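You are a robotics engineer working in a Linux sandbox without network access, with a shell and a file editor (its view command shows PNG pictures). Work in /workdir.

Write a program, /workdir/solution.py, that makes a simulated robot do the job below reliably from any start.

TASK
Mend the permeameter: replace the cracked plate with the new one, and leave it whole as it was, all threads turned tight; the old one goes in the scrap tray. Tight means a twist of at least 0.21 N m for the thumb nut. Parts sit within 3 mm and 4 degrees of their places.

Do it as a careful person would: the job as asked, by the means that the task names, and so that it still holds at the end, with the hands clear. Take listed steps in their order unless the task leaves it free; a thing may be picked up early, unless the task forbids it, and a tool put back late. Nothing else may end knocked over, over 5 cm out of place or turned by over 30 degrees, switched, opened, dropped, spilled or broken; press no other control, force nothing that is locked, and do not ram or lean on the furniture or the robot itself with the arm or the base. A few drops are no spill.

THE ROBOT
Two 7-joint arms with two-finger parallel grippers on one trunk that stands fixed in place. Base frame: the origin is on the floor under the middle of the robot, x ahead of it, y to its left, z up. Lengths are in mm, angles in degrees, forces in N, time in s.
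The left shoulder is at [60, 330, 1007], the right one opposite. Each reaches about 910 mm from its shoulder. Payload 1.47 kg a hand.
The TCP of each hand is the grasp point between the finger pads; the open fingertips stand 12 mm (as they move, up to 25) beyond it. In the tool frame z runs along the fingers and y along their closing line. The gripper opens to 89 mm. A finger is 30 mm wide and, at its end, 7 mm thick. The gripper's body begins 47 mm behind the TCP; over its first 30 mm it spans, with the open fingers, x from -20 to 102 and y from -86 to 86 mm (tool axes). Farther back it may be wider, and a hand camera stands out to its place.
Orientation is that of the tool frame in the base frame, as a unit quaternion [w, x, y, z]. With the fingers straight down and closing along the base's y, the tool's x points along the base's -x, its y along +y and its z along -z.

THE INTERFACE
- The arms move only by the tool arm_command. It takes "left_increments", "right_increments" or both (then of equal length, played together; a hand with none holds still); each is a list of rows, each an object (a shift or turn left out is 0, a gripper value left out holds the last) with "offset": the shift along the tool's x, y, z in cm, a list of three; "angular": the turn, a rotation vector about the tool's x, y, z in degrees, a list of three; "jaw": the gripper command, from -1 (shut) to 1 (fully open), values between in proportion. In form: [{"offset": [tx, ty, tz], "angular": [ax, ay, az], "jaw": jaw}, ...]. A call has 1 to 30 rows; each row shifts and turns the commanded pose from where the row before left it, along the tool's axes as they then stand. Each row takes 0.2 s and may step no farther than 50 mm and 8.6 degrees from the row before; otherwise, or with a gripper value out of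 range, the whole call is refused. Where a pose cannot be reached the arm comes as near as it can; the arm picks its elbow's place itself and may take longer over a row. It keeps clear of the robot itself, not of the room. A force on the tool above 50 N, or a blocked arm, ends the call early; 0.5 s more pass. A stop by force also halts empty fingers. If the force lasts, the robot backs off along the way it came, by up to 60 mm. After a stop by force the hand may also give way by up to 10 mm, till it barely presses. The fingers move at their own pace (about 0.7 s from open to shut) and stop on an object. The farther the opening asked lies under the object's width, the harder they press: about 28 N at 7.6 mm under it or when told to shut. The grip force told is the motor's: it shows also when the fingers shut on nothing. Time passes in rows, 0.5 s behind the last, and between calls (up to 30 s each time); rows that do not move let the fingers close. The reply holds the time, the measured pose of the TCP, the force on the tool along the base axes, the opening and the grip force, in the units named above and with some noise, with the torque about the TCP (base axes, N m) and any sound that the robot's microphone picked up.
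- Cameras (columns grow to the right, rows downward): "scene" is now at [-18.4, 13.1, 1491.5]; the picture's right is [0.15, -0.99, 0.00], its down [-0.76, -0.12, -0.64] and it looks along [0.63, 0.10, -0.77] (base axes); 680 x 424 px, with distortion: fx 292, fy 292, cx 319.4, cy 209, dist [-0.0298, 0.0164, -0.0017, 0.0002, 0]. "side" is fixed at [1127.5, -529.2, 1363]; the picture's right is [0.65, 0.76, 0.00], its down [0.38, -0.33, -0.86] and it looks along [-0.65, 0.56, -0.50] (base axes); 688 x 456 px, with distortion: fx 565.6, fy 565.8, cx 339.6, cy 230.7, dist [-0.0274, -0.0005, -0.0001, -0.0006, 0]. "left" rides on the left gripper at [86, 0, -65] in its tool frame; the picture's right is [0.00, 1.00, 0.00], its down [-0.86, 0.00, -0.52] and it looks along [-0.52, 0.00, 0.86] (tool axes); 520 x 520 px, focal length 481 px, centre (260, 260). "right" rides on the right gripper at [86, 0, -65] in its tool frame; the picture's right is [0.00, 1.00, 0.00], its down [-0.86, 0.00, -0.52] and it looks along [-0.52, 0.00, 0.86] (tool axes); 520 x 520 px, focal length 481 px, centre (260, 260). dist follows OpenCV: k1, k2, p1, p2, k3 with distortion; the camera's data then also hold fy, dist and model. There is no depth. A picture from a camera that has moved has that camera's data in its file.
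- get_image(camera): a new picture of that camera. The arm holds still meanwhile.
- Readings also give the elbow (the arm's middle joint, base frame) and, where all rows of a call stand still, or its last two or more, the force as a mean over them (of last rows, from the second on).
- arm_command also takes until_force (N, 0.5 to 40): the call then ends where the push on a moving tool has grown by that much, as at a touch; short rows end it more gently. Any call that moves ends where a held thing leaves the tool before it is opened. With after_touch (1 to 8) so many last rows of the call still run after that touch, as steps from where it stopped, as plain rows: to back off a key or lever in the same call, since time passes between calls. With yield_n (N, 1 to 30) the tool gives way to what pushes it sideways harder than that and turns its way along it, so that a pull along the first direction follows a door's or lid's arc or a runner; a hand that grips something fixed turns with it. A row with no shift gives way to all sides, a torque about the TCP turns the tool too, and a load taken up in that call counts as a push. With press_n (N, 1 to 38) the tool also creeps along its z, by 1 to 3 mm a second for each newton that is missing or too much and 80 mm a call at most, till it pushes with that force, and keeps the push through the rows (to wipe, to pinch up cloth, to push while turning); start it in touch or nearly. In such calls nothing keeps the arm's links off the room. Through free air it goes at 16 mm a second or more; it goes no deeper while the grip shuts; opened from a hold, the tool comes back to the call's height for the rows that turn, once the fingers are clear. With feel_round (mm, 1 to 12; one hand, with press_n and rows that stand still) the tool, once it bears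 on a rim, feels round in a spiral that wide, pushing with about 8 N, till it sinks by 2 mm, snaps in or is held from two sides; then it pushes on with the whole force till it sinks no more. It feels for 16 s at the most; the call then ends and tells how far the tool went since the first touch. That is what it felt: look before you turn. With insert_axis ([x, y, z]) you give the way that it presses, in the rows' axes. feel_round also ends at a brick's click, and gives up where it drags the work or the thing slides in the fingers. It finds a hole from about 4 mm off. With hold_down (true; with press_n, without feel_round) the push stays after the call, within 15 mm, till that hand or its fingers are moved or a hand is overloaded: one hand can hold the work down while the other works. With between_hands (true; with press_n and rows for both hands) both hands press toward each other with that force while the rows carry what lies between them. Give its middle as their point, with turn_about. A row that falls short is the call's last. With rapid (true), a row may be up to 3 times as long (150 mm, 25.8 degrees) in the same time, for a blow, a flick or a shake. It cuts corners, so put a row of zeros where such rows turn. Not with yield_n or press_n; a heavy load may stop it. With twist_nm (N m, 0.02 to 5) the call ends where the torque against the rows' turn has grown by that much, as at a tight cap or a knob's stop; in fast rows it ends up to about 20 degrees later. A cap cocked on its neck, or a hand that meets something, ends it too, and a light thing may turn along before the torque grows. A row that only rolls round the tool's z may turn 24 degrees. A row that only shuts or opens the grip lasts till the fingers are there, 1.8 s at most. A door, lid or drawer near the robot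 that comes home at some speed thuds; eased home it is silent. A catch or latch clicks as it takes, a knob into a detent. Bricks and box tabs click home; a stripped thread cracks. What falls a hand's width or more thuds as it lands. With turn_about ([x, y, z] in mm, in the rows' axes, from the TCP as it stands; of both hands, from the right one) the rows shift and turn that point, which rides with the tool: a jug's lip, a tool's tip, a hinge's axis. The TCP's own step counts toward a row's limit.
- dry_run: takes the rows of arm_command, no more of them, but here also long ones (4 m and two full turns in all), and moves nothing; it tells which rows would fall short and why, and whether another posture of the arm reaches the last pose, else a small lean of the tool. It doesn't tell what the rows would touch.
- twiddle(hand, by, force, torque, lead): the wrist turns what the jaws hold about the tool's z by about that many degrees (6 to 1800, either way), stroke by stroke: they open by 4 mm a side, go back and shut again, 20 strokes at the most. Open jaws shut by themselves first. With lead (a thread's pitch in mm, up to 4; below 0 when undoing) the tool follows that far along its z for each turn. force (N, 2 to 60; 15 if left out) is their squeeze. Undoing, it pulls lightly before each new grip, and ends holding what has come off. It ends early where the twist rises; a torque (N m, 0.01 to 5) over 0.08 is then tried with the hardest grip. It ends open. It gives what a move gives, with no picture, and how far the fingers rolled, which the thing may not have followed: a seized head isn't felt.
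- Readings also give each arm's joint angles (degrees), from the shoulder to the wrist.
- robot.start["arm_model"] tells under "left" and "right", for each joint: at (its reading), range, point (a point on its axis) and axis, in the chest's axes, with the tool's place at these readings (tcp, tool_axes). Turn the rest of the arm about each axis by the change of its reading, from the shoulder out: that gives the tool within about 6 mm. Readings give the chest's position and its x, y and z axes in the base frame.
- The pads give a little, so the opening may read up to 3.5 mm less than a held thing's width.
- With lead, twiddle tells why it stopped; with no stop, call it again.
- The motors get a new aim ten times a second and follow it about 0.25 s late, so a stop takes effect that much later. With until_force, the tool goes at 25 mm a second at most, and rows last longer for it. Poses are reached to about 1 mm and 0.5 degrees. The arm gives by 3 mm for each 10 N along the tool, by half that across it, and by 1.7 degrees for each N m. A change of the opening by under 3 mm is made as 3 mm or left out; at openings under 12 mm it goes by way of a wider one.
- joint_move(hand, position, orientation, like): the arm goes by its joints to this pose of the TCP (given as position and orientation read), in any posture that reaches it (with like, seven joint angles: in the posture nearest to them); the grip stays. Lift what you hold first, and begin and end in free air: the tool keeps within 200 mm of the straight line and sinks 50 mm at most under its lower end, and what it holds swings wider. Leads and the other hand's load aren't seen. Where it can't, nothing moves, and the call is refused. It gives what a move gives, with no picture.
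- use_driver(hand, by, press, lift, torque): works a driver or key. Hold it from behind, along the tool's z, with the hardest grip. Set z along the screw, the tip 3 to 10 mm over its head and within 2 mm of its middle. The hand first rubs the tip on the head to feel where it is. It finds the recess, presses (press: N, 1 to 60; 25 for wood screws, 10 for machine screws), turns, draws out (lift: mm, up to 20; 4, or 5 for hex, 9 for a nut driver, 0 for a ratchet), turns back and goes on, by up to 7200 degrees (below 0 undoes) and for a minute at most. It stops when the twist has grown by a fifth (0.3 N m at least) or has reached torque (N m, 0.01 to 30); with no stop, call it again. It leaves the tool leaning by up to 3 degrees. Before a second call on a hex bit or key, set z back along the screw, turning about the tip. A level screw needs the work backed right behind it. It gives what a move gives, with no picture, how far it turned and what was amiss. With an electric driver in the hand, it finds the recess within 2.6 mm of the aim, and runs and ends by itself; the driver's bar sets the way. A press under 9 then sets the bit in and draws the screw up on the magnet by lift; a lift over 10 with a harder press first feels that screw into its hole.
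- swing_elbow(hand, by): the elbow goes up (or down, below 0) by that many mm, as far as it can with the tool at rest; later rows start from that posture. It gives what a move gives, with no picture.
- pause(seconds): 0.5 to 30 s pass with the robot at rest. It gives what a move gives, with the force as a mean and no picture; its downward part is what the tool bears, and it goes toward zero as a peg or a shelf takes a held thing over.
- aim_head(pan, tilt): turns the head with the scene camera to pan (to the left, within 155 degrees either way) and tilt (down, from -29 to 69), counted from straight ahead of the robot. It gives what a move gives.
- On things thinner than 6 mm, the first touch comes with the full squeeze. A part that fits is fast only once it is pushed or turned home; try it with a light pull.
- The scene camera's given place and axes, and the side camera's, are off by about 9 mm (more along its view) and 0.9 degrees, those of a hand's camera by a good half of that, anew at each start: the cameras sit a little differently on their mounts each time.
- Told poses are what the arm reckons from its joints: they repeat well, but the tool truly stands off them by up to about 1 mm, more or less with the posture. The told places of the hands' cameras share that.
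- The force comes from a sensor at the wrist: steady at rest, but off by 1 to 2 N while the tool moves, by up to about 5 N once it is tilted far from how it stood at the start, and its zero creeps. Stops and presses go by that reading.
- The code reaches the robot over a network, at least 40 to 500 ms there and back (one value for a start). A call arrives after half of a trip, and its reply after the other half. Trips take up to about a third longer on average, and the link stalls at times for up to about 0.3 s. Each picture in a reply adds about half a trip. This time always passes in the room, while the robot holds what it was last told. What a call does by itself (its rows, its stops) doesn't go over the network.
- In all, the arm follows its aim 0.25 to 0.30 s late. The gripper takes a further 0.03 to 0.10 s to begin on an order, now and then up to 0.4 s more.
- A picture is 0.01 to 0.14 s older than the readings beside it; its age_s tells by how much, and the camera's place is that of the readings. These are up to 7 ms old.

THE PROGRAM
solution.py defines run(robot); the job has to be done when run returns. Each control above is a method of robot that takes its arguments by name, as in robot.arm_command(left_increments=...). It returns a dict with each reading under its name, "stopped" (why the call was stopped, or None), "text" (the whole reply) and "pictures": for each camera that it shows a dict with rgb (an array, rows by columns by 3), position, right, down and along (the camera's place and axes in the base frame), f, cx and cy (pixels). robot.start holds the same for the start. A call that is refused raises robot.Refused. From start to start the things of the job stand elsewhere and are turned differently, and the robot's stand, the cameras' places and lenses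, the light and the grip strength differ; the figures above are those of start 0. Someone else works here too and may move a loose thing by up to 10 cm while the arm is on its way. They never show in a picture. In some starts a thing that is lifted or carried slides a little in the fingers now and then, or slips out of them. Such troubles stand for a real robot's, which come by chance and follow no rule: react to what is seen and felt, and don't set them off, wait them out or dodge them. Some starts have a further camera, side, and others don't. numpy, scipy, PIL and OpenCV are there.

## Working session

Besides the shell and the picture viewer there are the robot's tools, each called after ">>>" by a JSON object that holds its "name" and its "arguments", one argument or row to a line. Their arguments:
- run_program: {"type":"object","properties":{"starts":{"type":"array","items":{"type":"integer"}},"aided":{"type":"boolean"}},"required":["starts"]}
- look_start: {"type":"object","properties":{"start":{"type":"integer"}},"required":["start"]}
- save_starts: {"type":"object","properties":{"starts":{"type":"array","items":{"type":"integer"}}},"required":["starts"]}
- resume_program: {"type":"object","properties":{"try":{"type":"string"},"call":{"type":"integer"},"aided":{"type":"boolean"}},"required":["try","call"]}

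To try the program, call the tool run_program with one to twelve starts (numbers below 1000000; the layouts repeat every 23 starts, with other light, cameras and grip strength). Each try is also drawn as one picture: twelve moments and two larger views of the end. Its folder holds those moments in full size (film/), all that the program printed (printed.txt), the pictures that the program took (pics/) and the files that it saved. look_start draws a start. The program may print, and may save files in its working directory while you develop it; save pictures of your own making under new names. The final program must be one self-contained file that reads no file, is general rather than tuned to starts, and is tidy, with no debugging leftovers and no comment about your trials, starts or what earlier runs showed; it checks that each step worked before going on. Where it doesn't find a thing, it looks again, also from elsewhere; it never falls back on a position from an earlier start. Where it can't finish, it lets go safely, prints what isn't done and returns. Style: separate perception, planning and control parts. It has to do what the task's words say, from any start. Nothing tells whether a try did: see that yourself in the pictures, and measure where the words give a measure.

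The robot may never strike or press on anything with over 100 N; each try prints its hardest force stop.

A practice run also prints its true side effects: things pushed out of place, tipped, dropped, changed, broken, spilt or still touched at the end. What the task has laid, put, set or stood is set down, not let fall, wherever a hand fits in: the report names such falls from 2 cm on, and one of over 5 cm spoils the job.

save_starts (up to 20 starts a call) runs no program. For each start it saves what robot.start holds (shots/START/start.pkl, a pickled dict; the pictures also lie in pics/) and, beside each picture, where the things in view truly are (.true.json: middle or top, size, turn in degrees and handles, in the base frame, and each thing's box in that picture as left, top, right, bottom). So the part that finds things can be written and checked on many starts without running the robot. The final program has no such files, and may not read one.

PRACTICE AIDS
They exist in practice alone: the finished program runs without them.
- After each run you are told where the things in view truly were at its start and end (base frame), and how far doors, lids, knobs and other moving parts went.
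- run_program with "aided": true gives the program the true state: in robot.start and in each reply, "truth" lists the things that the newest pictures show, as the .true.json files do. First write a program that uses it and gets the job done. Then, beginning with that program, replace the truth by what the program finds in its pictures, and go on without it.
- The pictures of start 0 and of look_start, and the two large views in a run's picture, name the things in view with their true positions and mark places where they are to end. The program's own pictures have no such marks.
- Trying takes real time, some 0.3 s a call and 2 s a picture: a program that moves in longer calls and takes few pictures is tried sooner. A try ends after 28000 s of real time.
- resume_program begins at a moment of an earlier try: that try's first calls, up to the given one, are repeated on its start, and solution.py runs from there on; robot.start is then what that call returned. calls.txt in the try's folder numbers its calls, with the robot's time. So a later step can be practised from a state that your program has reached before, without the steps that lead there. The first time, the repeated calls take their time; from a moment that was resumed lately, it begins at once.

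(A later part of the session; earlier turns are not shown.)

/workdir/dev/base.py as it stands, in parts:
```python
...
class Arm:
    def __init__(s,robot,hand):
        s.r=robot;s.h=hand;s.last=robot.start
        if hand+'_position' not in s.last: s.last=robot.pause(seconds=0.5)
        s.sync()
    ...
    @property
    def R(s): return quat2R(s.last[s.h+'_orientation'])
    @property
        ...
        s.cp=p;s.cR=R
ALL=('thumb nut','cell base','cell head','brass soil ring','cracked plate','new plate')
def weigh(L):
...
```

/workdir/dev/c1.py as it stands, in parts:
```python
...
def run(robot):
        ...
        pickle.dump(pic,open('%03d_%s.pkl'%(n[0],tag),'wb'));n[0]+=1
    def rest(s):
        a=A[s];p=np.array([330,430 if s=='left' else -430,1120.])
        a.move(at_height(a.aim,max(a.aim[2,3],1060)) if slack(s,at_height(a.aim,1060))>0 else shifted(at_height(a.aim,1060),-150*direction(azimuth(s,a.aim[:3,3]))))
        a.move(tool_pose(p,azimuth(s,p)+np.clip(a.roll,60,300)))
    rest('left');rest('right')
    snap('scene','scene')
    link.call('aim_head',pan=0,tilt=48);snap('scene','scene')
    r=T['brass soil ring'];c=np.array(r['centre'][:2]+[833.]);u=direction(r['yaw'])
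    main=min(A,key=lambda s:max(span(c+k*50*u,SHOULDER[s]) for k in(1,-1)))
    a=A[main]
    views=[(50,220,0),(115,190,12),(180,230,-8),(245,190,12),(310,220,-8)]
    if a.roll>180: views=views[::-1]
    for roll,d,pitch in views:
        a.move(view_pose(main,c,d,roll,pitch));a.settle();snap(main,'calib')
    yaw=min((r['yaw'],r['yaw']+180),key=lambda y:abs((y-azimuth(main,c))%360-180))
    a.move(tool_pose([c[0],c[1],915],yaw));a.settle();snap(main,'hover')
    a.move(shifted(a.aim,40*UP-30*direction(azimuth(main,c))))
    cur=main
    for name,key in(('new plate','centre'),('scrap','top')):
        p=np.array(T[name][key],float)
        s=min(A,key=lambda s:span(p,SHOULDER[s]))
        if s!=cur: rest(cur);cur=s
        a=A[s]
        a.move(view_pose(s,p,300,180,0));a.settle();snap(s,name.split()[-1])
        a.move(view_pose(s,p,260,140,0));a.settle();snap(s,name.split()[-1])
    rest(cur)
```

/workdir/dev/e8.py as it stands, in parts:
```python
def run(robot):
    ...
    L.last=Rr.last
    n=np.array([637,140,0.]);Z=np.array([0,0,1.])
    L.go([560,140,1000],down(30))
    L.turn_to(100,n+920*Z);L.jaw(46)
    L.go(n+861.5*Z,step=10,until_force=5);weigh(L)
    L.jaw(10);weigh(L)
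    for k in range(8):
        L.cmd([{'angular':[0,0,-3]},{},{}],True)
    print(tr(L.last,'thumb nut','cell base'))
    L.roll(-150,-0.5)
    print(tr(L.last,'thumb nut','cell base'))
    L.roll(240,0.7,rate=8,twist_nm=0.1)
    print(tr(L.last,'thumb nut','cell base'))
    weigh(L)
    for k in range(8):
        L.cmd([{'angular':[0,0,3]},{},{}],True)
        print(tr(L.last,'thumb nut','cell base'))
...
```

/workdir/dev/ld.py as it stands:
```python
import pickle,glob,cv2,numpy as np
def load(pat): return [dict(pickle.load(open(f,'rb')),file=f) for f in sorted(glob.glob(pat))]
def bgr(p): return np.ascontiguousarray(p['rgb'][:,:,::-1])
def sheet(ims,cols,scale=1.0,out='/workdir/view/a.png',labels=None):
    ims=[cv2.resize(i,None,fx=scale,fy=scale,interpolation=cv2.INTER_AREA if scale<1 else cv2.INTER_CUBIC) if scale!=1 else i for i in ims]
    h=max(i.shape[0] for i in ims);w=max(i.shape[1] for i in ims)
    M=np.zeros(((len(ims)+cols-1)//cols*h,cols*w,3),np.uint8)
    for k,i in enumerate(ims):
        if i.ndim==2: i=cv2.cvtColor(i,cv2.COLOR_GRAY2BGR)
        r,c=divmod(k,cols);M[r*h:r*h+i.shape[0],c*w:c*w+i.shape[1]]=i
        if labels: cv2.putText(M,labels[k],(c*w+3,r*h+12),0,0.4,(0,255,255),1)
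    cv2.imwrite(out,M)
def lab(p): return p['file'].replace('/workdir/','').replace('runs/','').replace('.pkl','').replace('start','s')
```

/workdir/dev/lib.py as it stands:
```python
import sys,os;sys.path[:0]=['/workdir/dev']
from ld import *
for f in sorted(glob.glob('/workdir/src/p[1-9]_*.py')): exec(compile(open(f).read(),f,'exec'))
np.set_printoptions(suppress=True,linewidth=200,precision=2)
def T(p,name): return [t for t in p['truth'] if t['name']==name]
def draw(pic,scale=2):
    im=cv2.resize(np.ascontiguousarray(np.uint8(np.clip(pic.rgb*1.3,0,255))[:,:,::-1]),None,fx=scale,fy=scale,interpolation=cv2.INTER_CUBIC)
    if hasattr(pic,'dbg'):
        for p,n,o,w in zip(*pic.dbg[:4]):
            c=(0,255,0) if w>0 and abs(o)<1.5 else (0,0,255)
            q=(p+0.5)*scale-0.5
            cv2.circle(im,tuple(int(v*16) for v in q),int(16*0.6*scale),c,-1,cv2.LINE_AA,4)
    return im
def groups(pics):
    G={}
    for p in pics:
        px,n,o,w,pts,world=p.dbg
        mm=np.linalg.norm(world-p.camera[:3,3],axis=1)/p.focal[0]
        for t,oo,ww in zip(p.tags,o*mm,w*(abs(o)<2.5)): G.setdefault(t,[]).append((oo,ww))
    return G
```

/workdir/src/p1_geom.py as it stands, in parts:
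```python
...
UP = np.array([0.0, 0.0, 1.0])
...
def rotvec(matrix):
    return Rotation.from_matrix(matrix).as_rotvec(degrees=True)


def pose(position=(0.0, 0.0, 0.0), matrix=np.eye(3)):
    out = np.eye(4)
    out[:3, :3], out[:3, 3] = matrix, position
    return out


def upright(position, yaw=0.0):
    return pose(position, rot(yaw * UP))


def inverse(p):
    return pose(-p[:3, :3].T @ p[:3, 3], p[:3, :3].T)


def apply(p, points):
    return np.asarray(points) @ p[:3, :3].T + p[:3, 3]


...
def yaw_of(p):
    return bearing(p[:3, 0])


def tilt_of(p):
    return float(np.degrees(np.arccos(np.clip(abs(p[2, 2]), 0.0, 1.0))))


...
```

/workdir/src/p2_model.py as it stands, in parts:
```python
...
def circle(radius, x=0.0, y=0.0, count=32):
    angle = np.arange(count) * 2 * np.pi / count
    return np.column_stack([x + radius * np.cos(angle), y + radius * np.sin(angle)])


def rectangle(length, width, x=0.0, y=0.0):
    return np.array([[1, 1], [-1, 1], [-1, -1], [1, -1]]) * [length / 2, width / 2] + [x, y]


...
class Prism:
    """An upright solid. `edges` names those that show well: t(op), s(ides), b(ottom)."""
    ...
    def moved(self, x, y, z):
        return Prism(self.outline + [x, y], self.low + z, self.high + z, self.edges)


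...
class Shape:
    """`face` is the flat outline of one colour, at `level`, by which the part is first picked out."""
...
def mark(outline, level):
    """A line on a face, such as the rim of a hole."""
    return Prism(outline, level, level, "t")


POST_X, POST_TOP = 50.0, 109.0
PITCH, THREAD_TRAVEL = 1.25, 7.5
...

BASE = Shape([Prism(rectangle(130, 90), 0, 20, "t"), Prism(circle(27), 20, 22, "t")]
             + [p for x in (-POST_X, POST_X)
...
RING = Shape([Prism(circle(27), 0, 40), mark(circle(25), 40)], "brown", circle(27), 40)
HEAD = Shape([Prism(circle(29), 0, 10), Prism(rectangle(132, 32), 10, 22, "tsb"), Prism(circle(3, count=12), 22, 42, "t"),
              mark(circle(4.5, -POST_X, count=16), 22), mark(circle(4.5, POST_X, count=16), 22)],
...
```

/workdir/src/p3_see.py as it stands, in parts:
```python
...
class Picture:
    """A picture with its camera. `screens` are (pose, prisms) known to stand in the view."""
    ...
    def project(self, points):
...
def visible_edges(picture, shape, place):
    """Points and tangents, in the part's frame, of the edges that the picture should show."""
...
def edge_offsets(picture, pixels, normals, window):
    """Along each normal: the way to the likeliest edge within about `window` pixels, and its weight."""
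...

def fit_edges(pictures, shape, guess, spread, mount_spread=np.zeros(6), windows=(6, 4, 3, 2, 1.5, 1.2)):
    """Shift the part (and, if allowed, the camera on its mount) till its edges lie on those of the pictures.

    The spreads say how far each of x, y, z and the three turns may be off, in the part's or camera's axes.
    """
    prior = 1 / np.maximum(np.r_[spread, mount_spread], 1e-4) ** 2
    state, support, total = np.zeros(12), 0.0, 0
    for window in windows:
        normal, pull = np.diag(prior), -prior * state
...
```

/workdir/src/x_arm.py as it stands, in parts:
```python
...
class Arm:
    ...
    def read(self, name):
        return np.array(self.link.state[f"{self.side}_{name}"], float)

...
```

View /workdir/view/a.png

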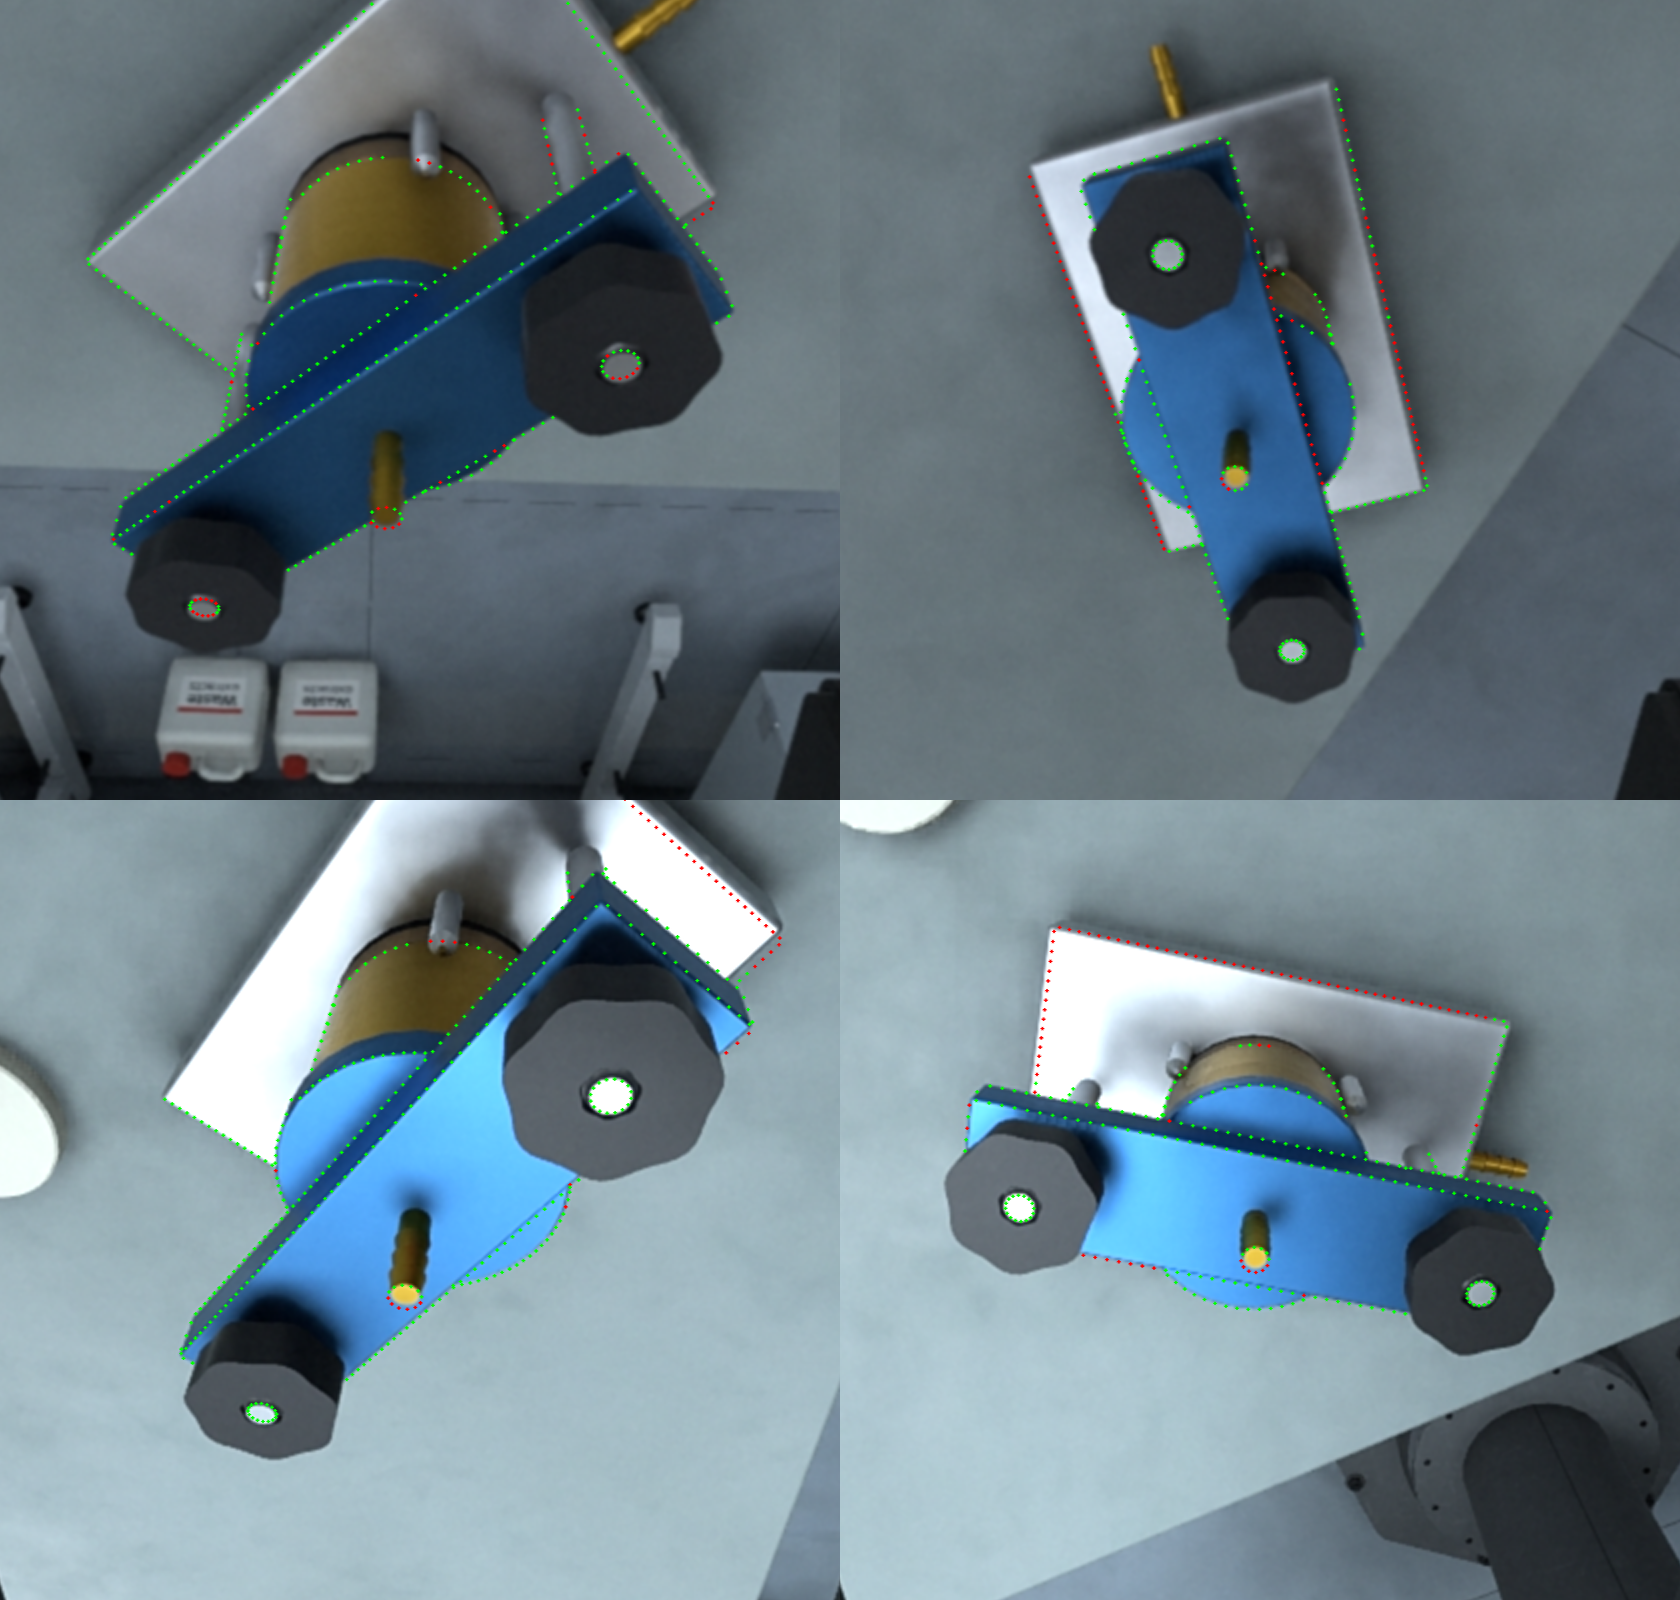

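```bash
cd /workdir/dev; cat >> lib.py <<'E'
def regress(acc,pic,shape,place,pre=''):
    pts,tan=visible_edges(pic,shape,place)
    if not len(pts): return
    px=pic.project(apply(place,pts));n=(pic.project(apply(place,pts+0.1*tan))-px)[:,::-1]*[1,-1];n/=np.linalg.norm(n,axis=1,keepdims=True)
    o,w=edge_offsets(pic,px,n,2.0)
    out=np.cross(tan,UP)
    for i,t in enumerate(pic.tags):
        if t.endswith('s'):
            d=pts[i,:2]-shape.prisms[int(t[:-1])].outline.mean(0);out[i]=np.r_[d/np.linalg.norm(d),0]
    a=np.sum((pic.project(apply(place,pts+out))-px)*n,1);b=np.sum((pic.project(apply(place,pts+UP))-px)*n,1)
    for i,t in enumerate(pic.tags):
        k=pre+t
        if len(shape.prisms[int(t[:-1])].outline)==4 and not t.endswith('s'): k+='x' if abs(out[i,0])>.5 else 'y'
        acc.setdefault(k,[]).append((a[i],b[i],o[i],w[i]))
def report(acc):
    for k,v in sorted(acc.items()):
        v=np.array(v);x=np.zeros(2)
        for it in range(8):
            w=v[:,3]/(1+((v[:,2]-v[:,:2]@x)/0.8)**2);A=v[:,:2]
            x=np.linalg.solve(A.T@(w[:,None]*A)+1e-1*np.eye(2),A.T@(w*v[:,2]))
        r=v[:,2]-v[:,:2]@x
        print('%-10s n %5d  grow %.2f  up %.2f   med|r| %.2f px  w %.2f'%(k,len(v),*x,np.median(abs(r)),v[:,3].mean()))
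def seen(shape,others):
    return Shape(list(shape.prisms),shape.colour,shape.face,shape.level,shape.period)
E
cat > /tmp/t2.py <<'E'
exec(open('/workdir/dev/lib.py').read())
nuts=[Prism(circle(16,x),93,108.9,'') for x in(-50,50)]
def mute(ps,z): return [Prism(p.outline,p.low+z,p.high+z,'') for p in ps]
C=Shape(list(BASE.prisms[2:6])+[p.moved(0,0,71) for p in HEAD.prisms]+nuts+mute(RING.prisms,31),'blue',HEAD.face,93,180)
H=Shape([p.moved(0,0,71) for p in HEAD.prisms]+nuts,'blue',HEAD.face,93,180)
B=Shape(list(BASE.prisms)+mute(HEAD.prisms,71)+mute(RING.prisms,31)+mute(OLD_PLATE.prisms,22)+nuts,'blue',HEAD.face,93,180)
acc={};import pickle;M={}
for s in (0,1,3,4,5,6,7,10,14,16,18,20):
    D=load(f'../runs/013_start{s}/*calib.pkl')+load(f'../runs/013_start{s}/*hover.pkl');h=T(D[0],'brass soil ring')[0]
    pics=[Picture(d,opening=d['w']) for d in D]
    g=upright(h['centre'][:2]+[740],h['yaw'])
    f=fit_edges(pics[:5],C,g,[5,5,3,0,0,3],[4,4,10,.6,.6,.6],windows=(14,12,10,8,8,6,6,4,4,3,2,2,1.5,1.5,1.2))
    pics[5].camera=pics[5].told@f.mount
    f=fit_edges(pics,H,g,[5,5,3,0,0,3],[4,4,10,.6,.6,.6],windows=(14,12,10,8,8,6,6,4,4,3,2,2,1.5,1.5,1.2,1.2))
    b=fit_edges(pics,B,f.place,[3,3,0,0,0,3]);M[s]=(f.mount,b.place)
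    out=[]
    for p in pics:
        regress(acc,p,H,f.place,'H');regress(acc,p,B,b.place,'B')
    for k in(-50,50):
        N=Shape([q.moved(0,0,0) for q in NUT.prisms]+mute([Prism(circle(3),0,16)],0),'black',NUT.face,16)
        n=max((fit_edges(pics,N,b.place@upright([k,0,93],y),[1,1,0,0,0,10]) for y in (0,17,34)),key=lambda e:e.support)
        out+=[(inverse(b.place)@n.place)[:2,3],'%.2f'%n.support]
        for p in pics: regress(acc,p,N,n.place,'N')
    print(s,'z %.2f'%f.place[2,3],'base in head',(inverse(f.place)@b.place)[:2,3],'%.2f'%yaw_of(inverse(f.place)@b.place),'mount',f.mount[:3,3],'sup %.2f %.2f'%(f.support,b.support),'nuts',*out)
report(acc);pickle.dump(M,open('/tmp/M.pkl','wb'))
E
python /tmp/t2.py
```

```text
0 z 739.68 base in head [0.07 0.09] -0.01 mount [ 4.99 -3.35  2.76] sup 0.90 0.66 nuts [-50.46  -0.18] 0.90 [50.18 -0.15] 0.84
1 z 738.87 base in head [ 0.09 -0.15] 0.01 mount [-1.54  2.87 18.97] sup 0.96 0.56 nuts [-50.3    0.06] 0.95 [50.21  0.04] 0.91
3 z 739.62 base in head [0.04 0.09] -0.11 mount [-4.05  3.34 -5.7 ] sup 0.95 0.60 nuts [-50.19  -0.1 ] 0.90 [50.33 -0.03] 0.89
4 z 739.91 base in head [-0.16 -0.05] -0.14 mount [-0.55  0.36  9.88] sup 0.95 0.48 nuts [-49.99  -0.04] 0.95 [50.5   0.19] 0.94
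5 z 741.16 base in head [-0.12 -0.22] -0.18 mount [-5.26 -1.14 -4.25] sup 0.96 0.56 nuts [-50.09   0.09] 0.89 [50.53  0.35] 0.92
6 z 739.45 base in head [-0.   -0.01] -0.09 mount [  2.89   2.65 -11.4 ] sup 0.93 0.68 nuts [-50.08   0.04] 0.91 [50.4   0.14] 0.94
7 z 738.94 base in head [-0.19 -0.21] -0.22 mount [-1.95 -0.47 14.59] sup 0.95 0.52 nuts [-50.18   0.05] 0.89 [50.46  0.48] 0.94
10 z 738.34 base in head [-0.08 -0.06] -0.07 mount [-0.44 -0.71 -6.67] sup 0.97 0.53 nuts [-50.14   0.01] 0.91 [50.42  0.17] 0.91
14 z 739.69 base in head [ 0.08 -0.23] -0.17 mount [ -0.84   0.39 -12.81] sup 0.95 0.62 nuts [-50.19   0.15] 0.90 [50.24  0.45] 0.92
16 z 739.48 base in head [0.01 0.31] 0.03 mount [-2.75  1.68 -0.99] sup 0.96 0.60 nuts [-50.2   -0.33] 0.89 [50.19 -0.31] 0.89
18 z 740.62 base in head [ 0.16 -0.09] 0.06 mount [-3.87  3.87  6.43] sup 0.93 0.55 nuts [-50.54   0.08] 0.92 [50.63  0.04] 0.86
20 z 740.01 base in head [-0.01 -0.24] -0.20 mount [ 1.74 -1.39  0.74] sup 0.96 0.51 nuts [-50.08   0.1 ] 0.85 [50.41  0.4 ] 0.87
B0tx       n  3015  grow 0.93  up -1.39   med|r| 0.76 px  w 0.93
B0ty       n  5097  grow -0.93  up -2.71   med|r| 0.58 px  w 0.95
B1t        n   476  grow 0.29  up -0.92   med|r| 0.47 px  w 0.97
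B2s        n   345  grow -0.05  up 0.00   med|r| 0.53 px  w 0.96
B3t        n  1152  grow 0.13  up 0.89   med|r| 0.38 px  w 1.00
B4s        n   305  grow 0.02  up -0.00   med|r| 0.83 px  w 0.96
B5t        n  1152  grow 0.08  up 1.10   med|r| 0.62 px  w 1.00
H0s        n   160  grow 0.05  up 0.00   med|r| 0.30 px  w 1.00
H0t        n  2476  grow -0.04  up 0.04   med|r| 0.32 px  w 0.99
H1bx       n   619  grow 0.22  up 0.76   med|r| 0.32 px  w 1.00
H1by       n  2578  grow 0.02  up 0.39   med|r| 0.21 px  w 0.94
H1s        n   300  grow 0.04  up -0.00   med|r| 0.25 px  w 1.00
H1tx       n   676  grow 0.08  up 0.18   med|r| 0.45 px  w 1.00
H1ty       n  5523  grow -0.03  up -0.10   med|r| 0.33 px  w 0.96
H2t        n   835  grow -0.44  up -0.13   med|r| 0.30 px  w 1.00
N0s        n   900  grow 0.01  up 0.00   med|r| 0.38 px  w 0.99
N0t        n  7613  grow 0.11  up 0.18   med|r| 0.29 px  w 0.96
N1t        n  2304  grow -0.39  up -0.21   med|r| 1.12 px  w 0.98
```

```bash
cd /workdir/dev; sed -i 's/rectangle(130, 90), 0, 20/rectangle(132, 88), 0, 17.5/; s/POST_X, POST_TOP = 50.0, 109.0/POST_X, POST_TOP = 50.0, 109.8/; s/Prism(circle(3, count=12), 22, 42/Prism(circle(2.55, count=12), 22, 42/; s/Prism(circle(27), 20, 22, "t")/Prism(circle(27), 17.5, 21, "t")/' ../src/p2_model.py; sed -i 's/93,108.9/93,109.2/' /tmp/t2.py; python /tmp/t2.py | tail -24; python - <<'E'
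exec(open('/workdir/dev/lib.py').read())
a=load('../runs/009_start2/b7.pkl')[0];b=load('../runs/010_start2/b[6-9].pkl')+load('../runs/010_start2/c*.pkl')
c=load('../runs/013_start4/003*.pkl')[0]
sheet([cv2.resize(bgr(load('../runs/009_start2/b8.pkl')[0]),None,fx=1.6,fy=1.6),cv2.resize(np.uint8(np.clip(bgr(b[2])*1.8,0,255)),None,fx=1.6,fy=1.6)],2)
E
```

```text
7 z 739.33 base in head [0.03 0.03] 0.03 mount [-1.78  0.1  14.21] sup 0.96 0.97 nuts [-50.33   0.03] 0.90 [50.26  0.04] 0.94
10 z 738.40 base in head [0.04 0.18] 0.04 mount [-0.42 -0.67 -6.68] sup 0.98 0.93 nuts [-50.25  -0.14] 0.91 [50.28 -0.16] 0.91
14 z 739.72 base in head [ 0.24 -0.04] 0.00 mount [ -0.77   0.47 -12.85] sup 0.97 0.99 nuts [-50.36   0.11] 0.91 [50.07  0.12] 0.92
16 z 739.55 base in head [0.15 0.06] 0.01 mount [-2.79  1.83 -1.11] sup 0.96 0.97 nuts [-50.36  -0.08] 0.88 [50.04 -0.03] 0.89
18 z 740.48 base in head [0.2  0.05] -0.01 mount [-3.75  4.14  6.44] sup 0.95 0.87 nuts [-50.63  -0.11] 0.90 [50.53 -0.07] 0.85
20 z 740.07 base in head [0.26 0.04] -0.02 mount [ 1.84 -1.37  0.73] sup 0.97 0.94 nuts [-50.35  -0.01] 0.86 [50.12 -0.04] 0.86
B0tx       n  2880  grow 0.28  up 0.54   med|r| 0.48 px  w 1.00
B0ty       n  4940  grow -0.01  up -0.52   med|r| 0.30 px  w 1.00
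B1t        n   325  grow 0.28  up 0.40   med|r| 0.37 px  w 0.96
B2s        n   338  grow -0.03  up 0.00   med|r| 0.72 px  w 0.95
B3t        n  1152  grow 0.12  up 0.19   med|r| 0.52 px  w 1.00
B4s        n   304  grow 0.01  up 0.00   med|r| 0.62 px  w 0.96
B5t        n  1152  grow 0.12  up 0.22   med|r| 0.38 px  w 1.00
H0s        n   160  grow 0.05  up 0.00   med|r| 0.30 px  w 1.00
H0t        n  2480  grow -0.04  up 0.04   med|r| 0.33 px  w 0.99
H1bx       n   619  grow 0.23  up 0.75   med|r| 0.30 px  w 1.00
H1by       n  2580  grow 0.02  up 0.41   med|r| 0.20 px  w 0.94
H1s        n   300  grow 0.03  up 0.00   med|r| 0.25 px  w 1.00
H1tx       n   675  grow 0.07  up 0.19   med|r| 0.50 px  w 1.00
H1ty       n  5520  grow -0.03  up -0.09   med|r| 0.34 px  w 0.96
H2t        n   835  grow -0.00  up -0.08   med|r| 0.26 px  w 1.00
N0s        n   902  grow 0.01  up 0.00   med|r| 0.36 px  w 0.99
N0t        n  7606  grow 0.11  up 0.20   med|r| 0.27 px  w 0.96
N1t        n  2304  grow -0.38  up -0.24   med|r| 1.10 px  w 0.98
```

View /workdir/view/a.png

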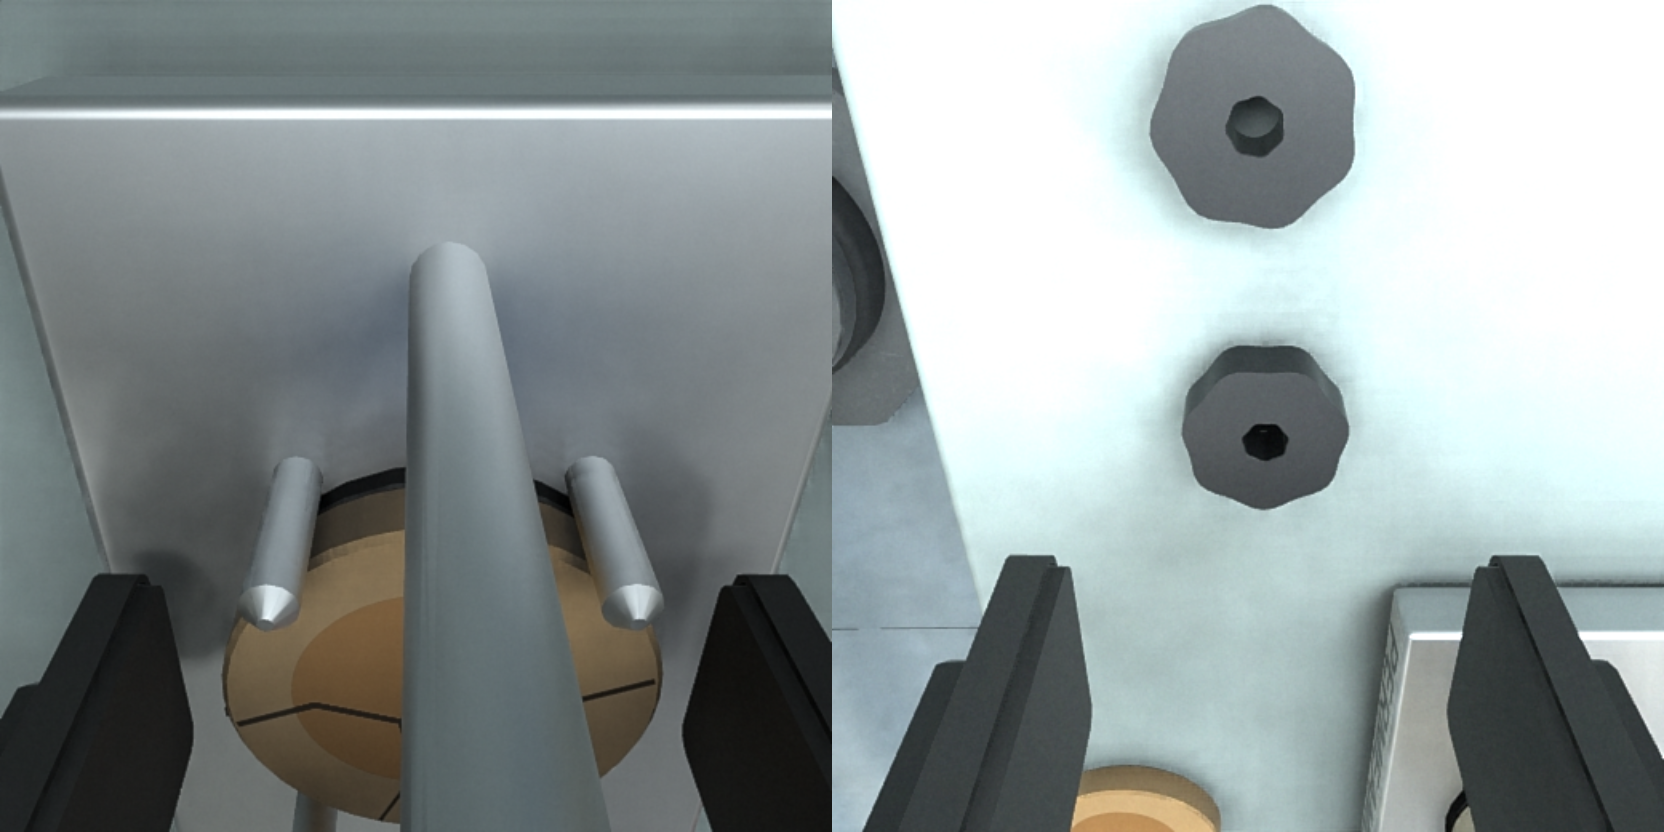

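```bash
cd /workdir/src && python - <<'E'
s=open('p2_model.py').read()
i=s.index('POST_X, POST_TOP')
s=s[:i]+'''BASE_TOP, GASKET_TOP, POST_X, POST_TOP = 17.5, 22.0, 50.0, 110.0
PITCH, THREAD_TRAVEL = 1.25, 7.5
NUT_OUTLINE = circle(15.45 + 0.65 * np.cos(np.arange(56) * np.pi / 4), count=56)
HEAD_OUTLINE = np.vstack([[[66, -16], [66, 16]], circle(29)[3:14], [[-66, 16], [-66, -16]], circle(29)[19:30]])

BASE = Shape([Prism(rectangle(132.3, 88), 0, BASE_TOP, "t"), Prism(circle(27), BASE_TOP, GASKET_TOP, "t")]
             + [Prism(circle(4, x, count=16), BASE_TOP, POST_TOP - 1, "s") for x in (-POST_X, POST_X)]
             + [mark(circle(3.1, x, count=16), POST_TOP) for x in (-POST_X, POST_X)]
             + [Prism(circle(3, x, y, 8), BASE_TOP, 45, "") for x in (-22, 22) for y in (-22, 22)]
             + [Prism(rectangle(176, 8), 4, 13, "")],
             "black", circle(27), GASKET_TOP, 180)
NEW_PLATE = Shape([Prism(circle(27), 0, 9)], "white", circle(27), 9)
OLD_PLATE = Shape([Prism(circle(27), 0, 9)], "brown", circle(27), 9)
RING = Shape([Prism(circle(27), 0, 40), mark(circle(25), 40)], "brown", circle(27), 40)
HEAD = Shape([Prism(circle(29), 0, 10.3), Prism(rectangle(132.2, 32), 10.4, 22, "tsb"), Prism(circle(2.55, count=12), 22, 42, "t")]
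             + [mark(circle(4.5, x, count=16), 22) for x in (-POST_X, POST_X)], "blue", HEAD_OUTLINE, 22, 180)
NUT = Shape([Prism(NUT_OUTLINE, 0, 16.2), mark(circle(4, count=14), 16.2)], "black", circle(15.5), 16.2, 360 / 7)
TRAY = Shape([Prism(rectangle(150, 115), 0, 28, "t")], "red", rectangle(150, 115), 28, 180)

'''
open('p2_model.py','w').write(s)
E
cd ../dev; cat > /tmp/t3.py <<'E'
exec(open('/workdir/dev/lib.py').read())
import pickle
M=pickle.load(open('/tmp/M.pkl','rb'))
def mute(ps,z): return [Prism(p.outline,p.low+z,p.high+z,'') for p in ps]
nuts=[Prism(circle(16,x),93,109.2,'') for x in(-50,50)]
C=Shape(list(BASE.prisms)+[p.moved(0,0,71) for p in HEAD.prisms[:3]]+nuts+mute(RING.prisms,31)+mute(OLD_PLATE.prisms,22),'blue',HEAD.face,93,180)
D=load('../runs/004_start2/a[1-8].pkl');pics=[Picture(d,opening=89) for d in D]
f=fit_edges(pics,C,upright([636,90,740],-91),[5,5,3,0,0,3],[4,4,10,.6,.6,.6],windows=(14,12,10,8,8,6,6,4,4,3,2,2,1.5,1.5,1.2,1.2))
print(f.place[:3,3],f.mount[:3,3],rotvec(f.mount[:3,:3]),f.support);M[2]=(f.mount,f.place);pickle.dump(M,open('/tmp/M.pkl','wb'))
print('CAMERA chk',(inverse(pose(D[1]['tcp'],D[1]['R']))@pics[1].told)[:3])
acc={};ims=[]
S={'brass soil ring':(RING,20),'cracked plate':(OLD_PLATE,4.5),'new plate':(NEW_PLATE,4.5),'cell head':(HEAD,21),'thumb nut':(NUT,8)}
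for d in load('../runs/009_start2/*.pkl')+load('../runs/010_start2/*.pkl'):
    tl=pose(d['tcp'],d['R'])
    TT=[(t,upright(np.array(t['centre'])-S[t['name']][1]*UP,t['yaw'])) for t in d['truth'] if t['name'] in S]
    base=[t for t in d['truth'] if t['name']=='cell base']
    for t,g in TT:
        sh=S[t['name']][0];p=Picture(d,f.mount,d['w'])
        p.screens+=[(g2,S[t2['name']][0].prisms) for t2,g2 in TT if t2 is not t]+[(f.place,BASE.prisms)]
        if len(visible_edges(p,sh,g)[0])<40: continue
        held=np.linalg.norm(apply(inverse(tl),g[:3,3])[:2])<4 and abs(apply(inverse(tl),g[:3,3])[2]-30)<25 and d['w']<60
        e=max((fit_edges([p],sh,g@upright([0,0,0],y),[2,2,0.7,1*held,1*held,10 if sh.period else 0]) for y in((0,17,34) if sh is NUT else (0,))),key=lambda e:e.support)
        if e.support>0.5: regress(acc,p,sh,e.place,t['name'][:4])
        print(lab(d)[3:],t['name'],'held' if held else '',(e.place-g)[:3,3],'tilt %.1f sup %.2f'%(tilt_of(e.place),e.support),e.edges) if held or e.support<0.75 else 0
report(acc)
acc={}
for s in M:
  for d in load(f'../runs/013_start{s}/0*_scrap.pkl')+load(f'../runs/013_start{s}/0*_plate.pkl'):
    p=Picture(d,opening=d['w'])
    if d['tag']=='scrap': t=T(d,'scrap')[0];sh=TRAY;g=upright(t['top'][:2]+[740],t['yaw'])
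    else: t=T(d,'new plate')[0];sh=NEW_PLATE;g=upright(t['centre'][:2]+[740])
    main=load(f'../runs/013_start{s}/007*')[0]['cam']==d['cam']
    if main: p.camera=p.told@M[s][0]
    e=fit_edges([p],sh,g,[5,5,0.5 if main else 8,0,0,3*(sh is TRAY)],windows=(14,10,8,6,4,3,2,1.5,1.2))
    if main: regress(acc,p,sh,e.place,d['tag']);print(s,d['tag'],(e.place-g)[:3,3],'%.2f'%e.support,end='; ')
    if d['tag']=='scrap' and len(ims)<4: ims.append(draw(p,1.5))
print();report(acc);sheet(ims,2)
E
python /tmp/t3.py
```

```text
[634.07  89.94 739.74] [-1.07 -1.32 17.14] [-0.17 -0.1   0.33] 0.9329608938547486
CAMERA chk [[  0.    -0.86  -0.52  86.4 ]
 [  1.     0.     0.    -0.05]
 [ -0.    -0.52   0.86 -65.34]]
009_s2/a0 thumb nut held [ 0.49 -1.02  0.45] tilt 0.8 sup 0.92 72
009_s2/a3 cell head held [ 0.47 -1.08  0.6 ] tilt 0.2 sup 0.95 278
009_s2/a4 cell head held [ 0.79 -1.13  1.18] tilt 0.4 sup 0.84 289
009_s2/a5 cell head held [0.1  0.62 1.69] tilt 0.7 sup 0.60 311
009_s2/a6 cell head held [ 0.39 -1.02  0.47] tilt 0.1 sup 0.91 289
009_s2/b0 brass soil ring  [ 0.36 -0.85  0.85] tilt 0.0 sup 0.62 192
009_s2/b1 brass soil ring held [ 0.74 -1.21  0.74] tilt 0.9 sup 0.55 181
009_s2/b2 brass soil ring held [ 0.77 -1.21  0.94] tilt 0.5 sup 0.61 204
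009_s2/b2 cracked plate  [ 1.14 -0.43  0.2 ] tilt 0.0 sup 0.62 39
009_s2/b3 brass soil ring held [ 0.73 -0.84  0.98] tilt 0.5 sup 0.69 204
009_s2/b5 cell head  [ 0.56 -0.47  0.07] tilt 0.0 sup 0.73 51
009_s2/b9 cracked plate held [ 1.19 -0.75  0.17] tilt 0.5 sup 0.68 75
009_s2/c0 cracked plate held [ 0.69 -0.91  0.59] tilt 0.9 sup 0.80 109
009_s2/c1 cracked plate held [ 0.09 -1.25  0.59] tilt 0.8 sup 0.93 120
010_s2/a3 new plate held [-0.22 -1.59  0.09] tilt 0.9 sup 0.93 112
010_s2/a4 new plate held [-0.2  -1.09  0.78] tilt 1.0 sup 0.91 116
010_s2/a5 new plate held [ 0.33 -0.85  0.17] tilt 0.9 sup 0.92 116
010_s2/a6 new plate held [ 0.55 -0.84  0.61] tilt 0.8 sup 0.63 112
010_s2/a7 new plate held [ 1.26 -1.12  0.35] tilt 1.1 sup 0.62 71
010_s2/a9 brass soil ring held [ 0.36 -0.68  0.85] tilt 1.1 sup 0.45 209
010_s2/b0 brass soil ring held [ 1.42 -0.56  0.7 ] tilt 1.4 sup 0.50 187
010_s2/b2 cell head held [ 1.23 -1.22  0.41] tilt 0.4 sup 0.85 267
010_s2/b3 cell head held [ 1.38 -1.17  0.68] tilt 0.4 sup 0.85 205
010_s2/b4 cell head held [ 0.35 -0.79  0.16] tilt 0.5 sup 0.91 207
010_s2/b5 cell head held [ 0.43 -0.99  0.72] tilt 0.2 sup 0.91 206
010_s2/b6 cell head held [ 0.46 -0.81  0.27] tilt 0.5 sup 0.91 198
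010_s2/b9 thumb nut  [ 1.7  -0.49  0.46] tilt 0.0 sup 0.59 150
010_s2/b9 thumb nut held [ 1.09 -1.81  0.45] tilt 0.3 sup 0.88 73
010_s2/c0 thumb nut held [ 0.22 -1.39  0.97] tilt 0.7 sup 0.92 73
010_s2/c1 thumb nut held [ 0.88 -1.81  0.75] tilt 0.6 sup 0.90 73
010_s2/c2 thumb nut held [ 1.   -1.71  0.87] tilt 0.6 sup 0.92 73
bras0s     n   368  grow -0.05  up -0.00   med|r| 0.32 px  w 0.97
bras0t     n   707  grow -0.03  up 0.30   med|r| 0.33 px  w 0.86
bras1t     n   645  grow 0.41  up 0.30   med|r| 0.49 px  w 0.93
cell0s     n    96  grow -0.02  up 0.00   med|r| 0.52 px  w 0.98
cell0t     n   658  grow -0.06  up 0.07   med|r| 0.58 px  w 0.97
cell1bx    n   367  grow 0.07  up 0.10   med|r| 0.38 px  w 0.94
cell1by    n    81  grow 0.03  up -0.35   med|r| 0.19 px  w 0.99
cell1s     n   193  grow -0.11  up -0.00   med|r| 0.41 px  w 0.92
cell1tx    n   412  grow 0.02  up 0.18   med|r| 0.43 px  w 0.99
cell1ty    n  2041  grow -0.06  up 0.23   med|r| 0.31 px  w 0.98
cell2t     n    68  grow 0.01  up -0.07   med|r| 0.17 px  w 0.99
cell3t     n   203  grow 0.39  up -0.05   med|r| 1.32 px  w 0.68
cell4t     n    85  grow 0.40  up 0.35   med|r| 0.40 px  w 0.98
crac0s     n    51  grow -0.03  up 0.00   med|r| 0.30 px  w 1.00
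crac0t     n   696  grow 0.03  up 0.02   med|r| 0.35 px  w 0.93
new 0s     n    55  grow -0.02  up 0.00   med|r| 0.30 px  w 1.00
new 0t     n   707  grow 0.03  up 0.02   med|r| 0.24 px  w 0.95
thum0s     n    84  grow -0.06  up 0.00   med|r| 0.28 px  w 1.00
thum0t     n   625  grow 0.00  up 0.02   med|r| 0.16 px  w 0.97
thum1t     n   182  grow 0.32  up -0.06   med|r| 0.37 px  w 0.99
1 scrap [-1.88 -1.53 -1.98] 0.67; 1 scrap [-1.42 -0.99 -2.29] 0.83; 1 plate [ 1.44  0.4  -0.05] 1.00; 1 plate [ 1.32 -0.56 -0.06] 1.00; 4 plate [ 0.31  0.09 -0.  ] 1.00; 4 plate [ 0.47 -0.2  -0.04] 1.00; 6 plate [ 0.1  -1.37 -0.  ] 1.00; 6 plate [ 0.07 -1.59 -0.  ] 1.00; 10 scrap [ 0.52 -0.58 -0.83] 0.90; 10 scrap [ 0.49 -1.71 -1.03] 0.92; 10 plate [ 1.58 -0.65 -0.02] 1.00; 10 plate [ 1.6  -1.59 -0.09] 1.00; 14 plate [ 0.53 -0.79 -0.  ] 1.00; 14 plate [ 0.27 -1.62 -0.1 ] 1.00; 
plate0s    n    14  grow -0.25  up -0.00   med|r| 0.19 px  w 1.00
plate0t    n   398  grow -0.04  up -0.00   med|r| 0.10 px  w 1.00
scrap0tx   n   254  grow -0.11  up -0.39   med|r| 0.42 px  w 0.95
scrap0ty   n   382  grow -0.37  up -0.64   med|r| 0.30 px  w 0.96
```

```bash
cd /workdir/src && python - <<'E'
exec(open('/workdir/dev/lib.py').read())
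A=[inverse(d['tool'])@Picture(d).told for d in load('../runs/013_*/0*_calib.pkl')]
np.set_printoptions(precision=4);print(np.mean(A,0),np.std(A,0)[:3,3])
s=open('p2_model.py').read()
s=s.replace('[Prism(circle(27), 0, 9)]','[Prism(circle(27), 0, 9, "tsb")]').replace('Prism(circle(27), 0, 40), mark(circle(25), 40)','Prism(circle(27), 0, 40.3, "tsb"), mark(circle(25.4), 40.3)').replace('circle(4.5, x, count=16), 22','circle(4.9, x, count=16), 22').replace('Prism(NUT_OUTLINE, 0, 16.2), mark(circle(4, count=14)','Prism(NUT_OUTLINE, 0, 16.2, "tsb"), mark(circle(4.3, count=14)').replace('rectangle(150, 115), 0, 28','rectangle(149.7, 114.3), 0, 27.3')
open('p2_model.py','w').write(s)
E
cd ../dev; python /tmp/t3.py | grep -E "grow|ring|nut"
```

```text
[[ -0.0002  -0.856   -0.517   86.299 ]
 [  1.      -0.0003   0.0001   0.0182]
 [ -0.0002  -0.517    0.856  -64.8872]
 [  0.       0.       0.       1.    ]] [0.6078 0.6135 0.2673]
009_s2/a0 thumb nut held [ 0.5  -1.06  0.41] tilt 0.8 sup 0.77 109
009_s2/b1 brass soil ring held [ 0.69 -0.9   0.85] tilt 0.1 sup 0.89 218
009_s2/b2 brass soil ring held [ 0.78 -1.24  0.76] tilt 0.3 sup 0.95 255
009_s2/b3 brass soil ring held [ 0.77 -0.88  0.9 ] tilt 0.5 sup 0.97 264
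010_s2/a9 brass soil ring held [ 0.33 -0.55  1.48] tilt 0.3 sup 0.96 267
010_s2/b0 brass soil ring held [ 1.62 -0.19  0.57] tilt 1.2 sup 0.54 226
010_s2/b9 thumb nut held [ 0.99 -1.94  0.37] tilt 0.4 sup 0.86 110
010_s2/c0 thumb nut held [ 0.2  -1.26  1.03] tilt 0.6 sup 0.81 109
010_s2/c1 thumb nut held [ 0.95 -1.82  0.71] tilt 0.5 sup 0.83 109
010_s2/c2 thumb nut held [ 1.08 -1.72  0.85] tilt 0.6 sup 0.83 109
bras0b     n   466  grow 0.01  up 0.16   med|r| 0.29 px  w 0.93
bras0s     n   464  grow -0.03  up 0.00   med|r| 0.36 px  w 0.97
bras0t     n   833  grow 0.04  up 0.09   med|r| 0.17 px  w 0.89
bras1t     n   773  grow 0.09  up 0.07   med|r| 0.30 px  w 0.96
cell0s     n    96  grow -0.04  up -0.00   med|r| 0.55 px  w 0.97
cell0t     n   658  grow -0.06  up 0.08   med|r| 0.59 px  w 0.97
cell1bx    n   367  grow 0.09  up 0.15   med|r| 0.27 px  w 0.94
cell1by    n    81  grow -0.13  up -1.15   med|r| 0.16 px  w 0.99
cell1s     n   193  grow -0.11  up -0.00   med|r| 0.32 px  w 0.92
cell1tx    n   413  grow 0.01  up 0.19   med|r| 0.37 px  w 0.99
cell1ty    n  2045  grow -0.06  up 0.22   med|r| 0.28 px  w 0.98
cell2t     n    68  grow 0.01  up -0.07   med|r| 0.12 px  w 0.99
cell3t     n   322  grow 0.14  up -0.15   med|r| 0.84 px  w 0.89
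cell4t     n    85  grow 0.06  up 0.37   med|r| 0.33 px  w 0.98
crac0b     n   468  grow 0.18  up 1.23   med|r| 0.33 px  w 0.95
crac0s     n    50  grow 0.04  up 0.00   med|r| 0.55 px  w 1.00
crac0t     n   816  grow 0.10  up -0.07   med|r| 0.43 px  w 0.96
new 0b     n   352  grow 0.21  up 1.37   med|r| 0.43 px  w 0.97
new 0s     n    55  grow 0.10  up 0.00   med|r| 0.58 px  w 1.00
new 0t     n   738  grow 0.09  up -0.05   med|r| 0.29 px  w 0.97
thum0b     n   280  grow -0.37  up -0.37   med|r| 1.55 px  w 0.68
thum0s     n    84  grow -0.06  up 0.00   med|r| 0.24 px  w 1.00
thum0t     n   623  grow 0.01  up 0.02   med|r| 0.13 px  w 0.97
thum1t     n   252  grow 0.03  up -0.07   med|r| 0.37 px  w 1.00
plate0b    n   194  grow -0.72  up -0.37   med|r| 0.78 px  w 0.93
plate0s    n    14  grow -0.19  up -0.00   med|r| 0.18 px  w 1.00
plate0t    n   400  grow -0.01  up -0.27   med|r| 0.14 px  w 1.00
scrap0tx   n   254  grow -0.07  up -0.16   med|r| 0.41 px  w 0.96
scrap0ty   n   382  grow -0.16  up -0.19   med|r| 0.29 px  w 0.97
```

```bash
cd /workdir/src && python - <<'E'
exec(open('/workdir/dev/lib.py').read())
import pickle
A=[]
for s in range(40):
    st=pickle.load(open(f'../shots/{s}/start.pkl','rb'))
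    for h in('left','right'):
        w,x,y,z=st[h+'_orientation'];t=pose(st[h+'_position'],Rotation.from_quat([x,y,z,w]).as_matrix())
        A.append(inverse(t)@Picture(st['pictures'][h]).told)
np.set_printoptions(precision=4);print(np.mean(A,0),np.std(A,0)[:3,3])
s=open('p2_model.py').read()
s=s.replace('[Prism(circle(27), 0, 9, "tsb")]','[Prism(circle(27.1), 1.1, 9, "tsb")]').replace('0, 16.2, "tsb")','0, 16.2)')
open('p2_model.py','w').write(s)
E
grep -n -A12 "pause" /workdir/runs/011_start2/printed.txt | tail -42
```

```text
[[  0.0002  -0.8557  -0.5174  86.1157]
 [  1.       0.0002   0.0002  -0.0148]
 [ -0.0001  -0.5174   0.8557 -64.746 ]
 [  0.       0.       0.       1.    ]] [0.5479 0.5185 0.3623]
13:  pause [600.4 100.1 920. ] 631.3 [680.9 129.8 985. ]
14:  pause [600.4 100.1 920. ] 632.9 [680.9 129.8 985. ]
15-go left [700 150 900] -> [699.4 149.4 901. ] err [-0.6 -0.6  1. ] rot 0.17 F [ 1.2 -1.   0. ] w 14.4 t 635.4 
16-  pic [779.9 179.2 965.9]
17-  pic [779.9 179.1 965.9]
18-  pic [779.9 179.1 965.9]
19-  pic [779.9 179.2 965.9]
20-  row [699.7 150.4 899.6] 638.5 [779.9 180.2 964.8]
21-  row [699.8 150.3 899.7] 639.7 [780.  180.2 964.9]
22-  row [699.8 150.3 899.6] 641.0 [780.  180.2 964.9]
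23:  pause [699.8 150.3 899.7] 642.6 [780.  180.2 964.9]
24:  pause [699.8 150.3 899.7] 644.2 [780.  180.2 964.9]
25-go left [560 200 900] -> [559.4 200.1 899.9] err [-0.6  0.1 -0.1] rot 0.26 F [ 0.3 -0.7  0.2] w 14.4 t 646.2 
26-  pic [640.1 229.9 964.8]
27-  pic [640.3 229.9 964.8]
28-  pic [640.3 229.8 964.7]
29-  pic [640.3 229.8 964.7]
30-  row [559.9 200.  899.7] 648.6 [640.3 229.8 964.7]
31-  row [559.9 200.  899.7] 649.9 [640.3 229.8 964.7]
32-  row [559.9 200.  899.7] 651.2 [640.3 229.8 964.7]
33:  pause [559.9 200.  899.7] 652.8 [640.3 229.8 964.7]
34:  pause [559.9 200.  899.7] 654.4 [640.3 229.8 964.7]
```

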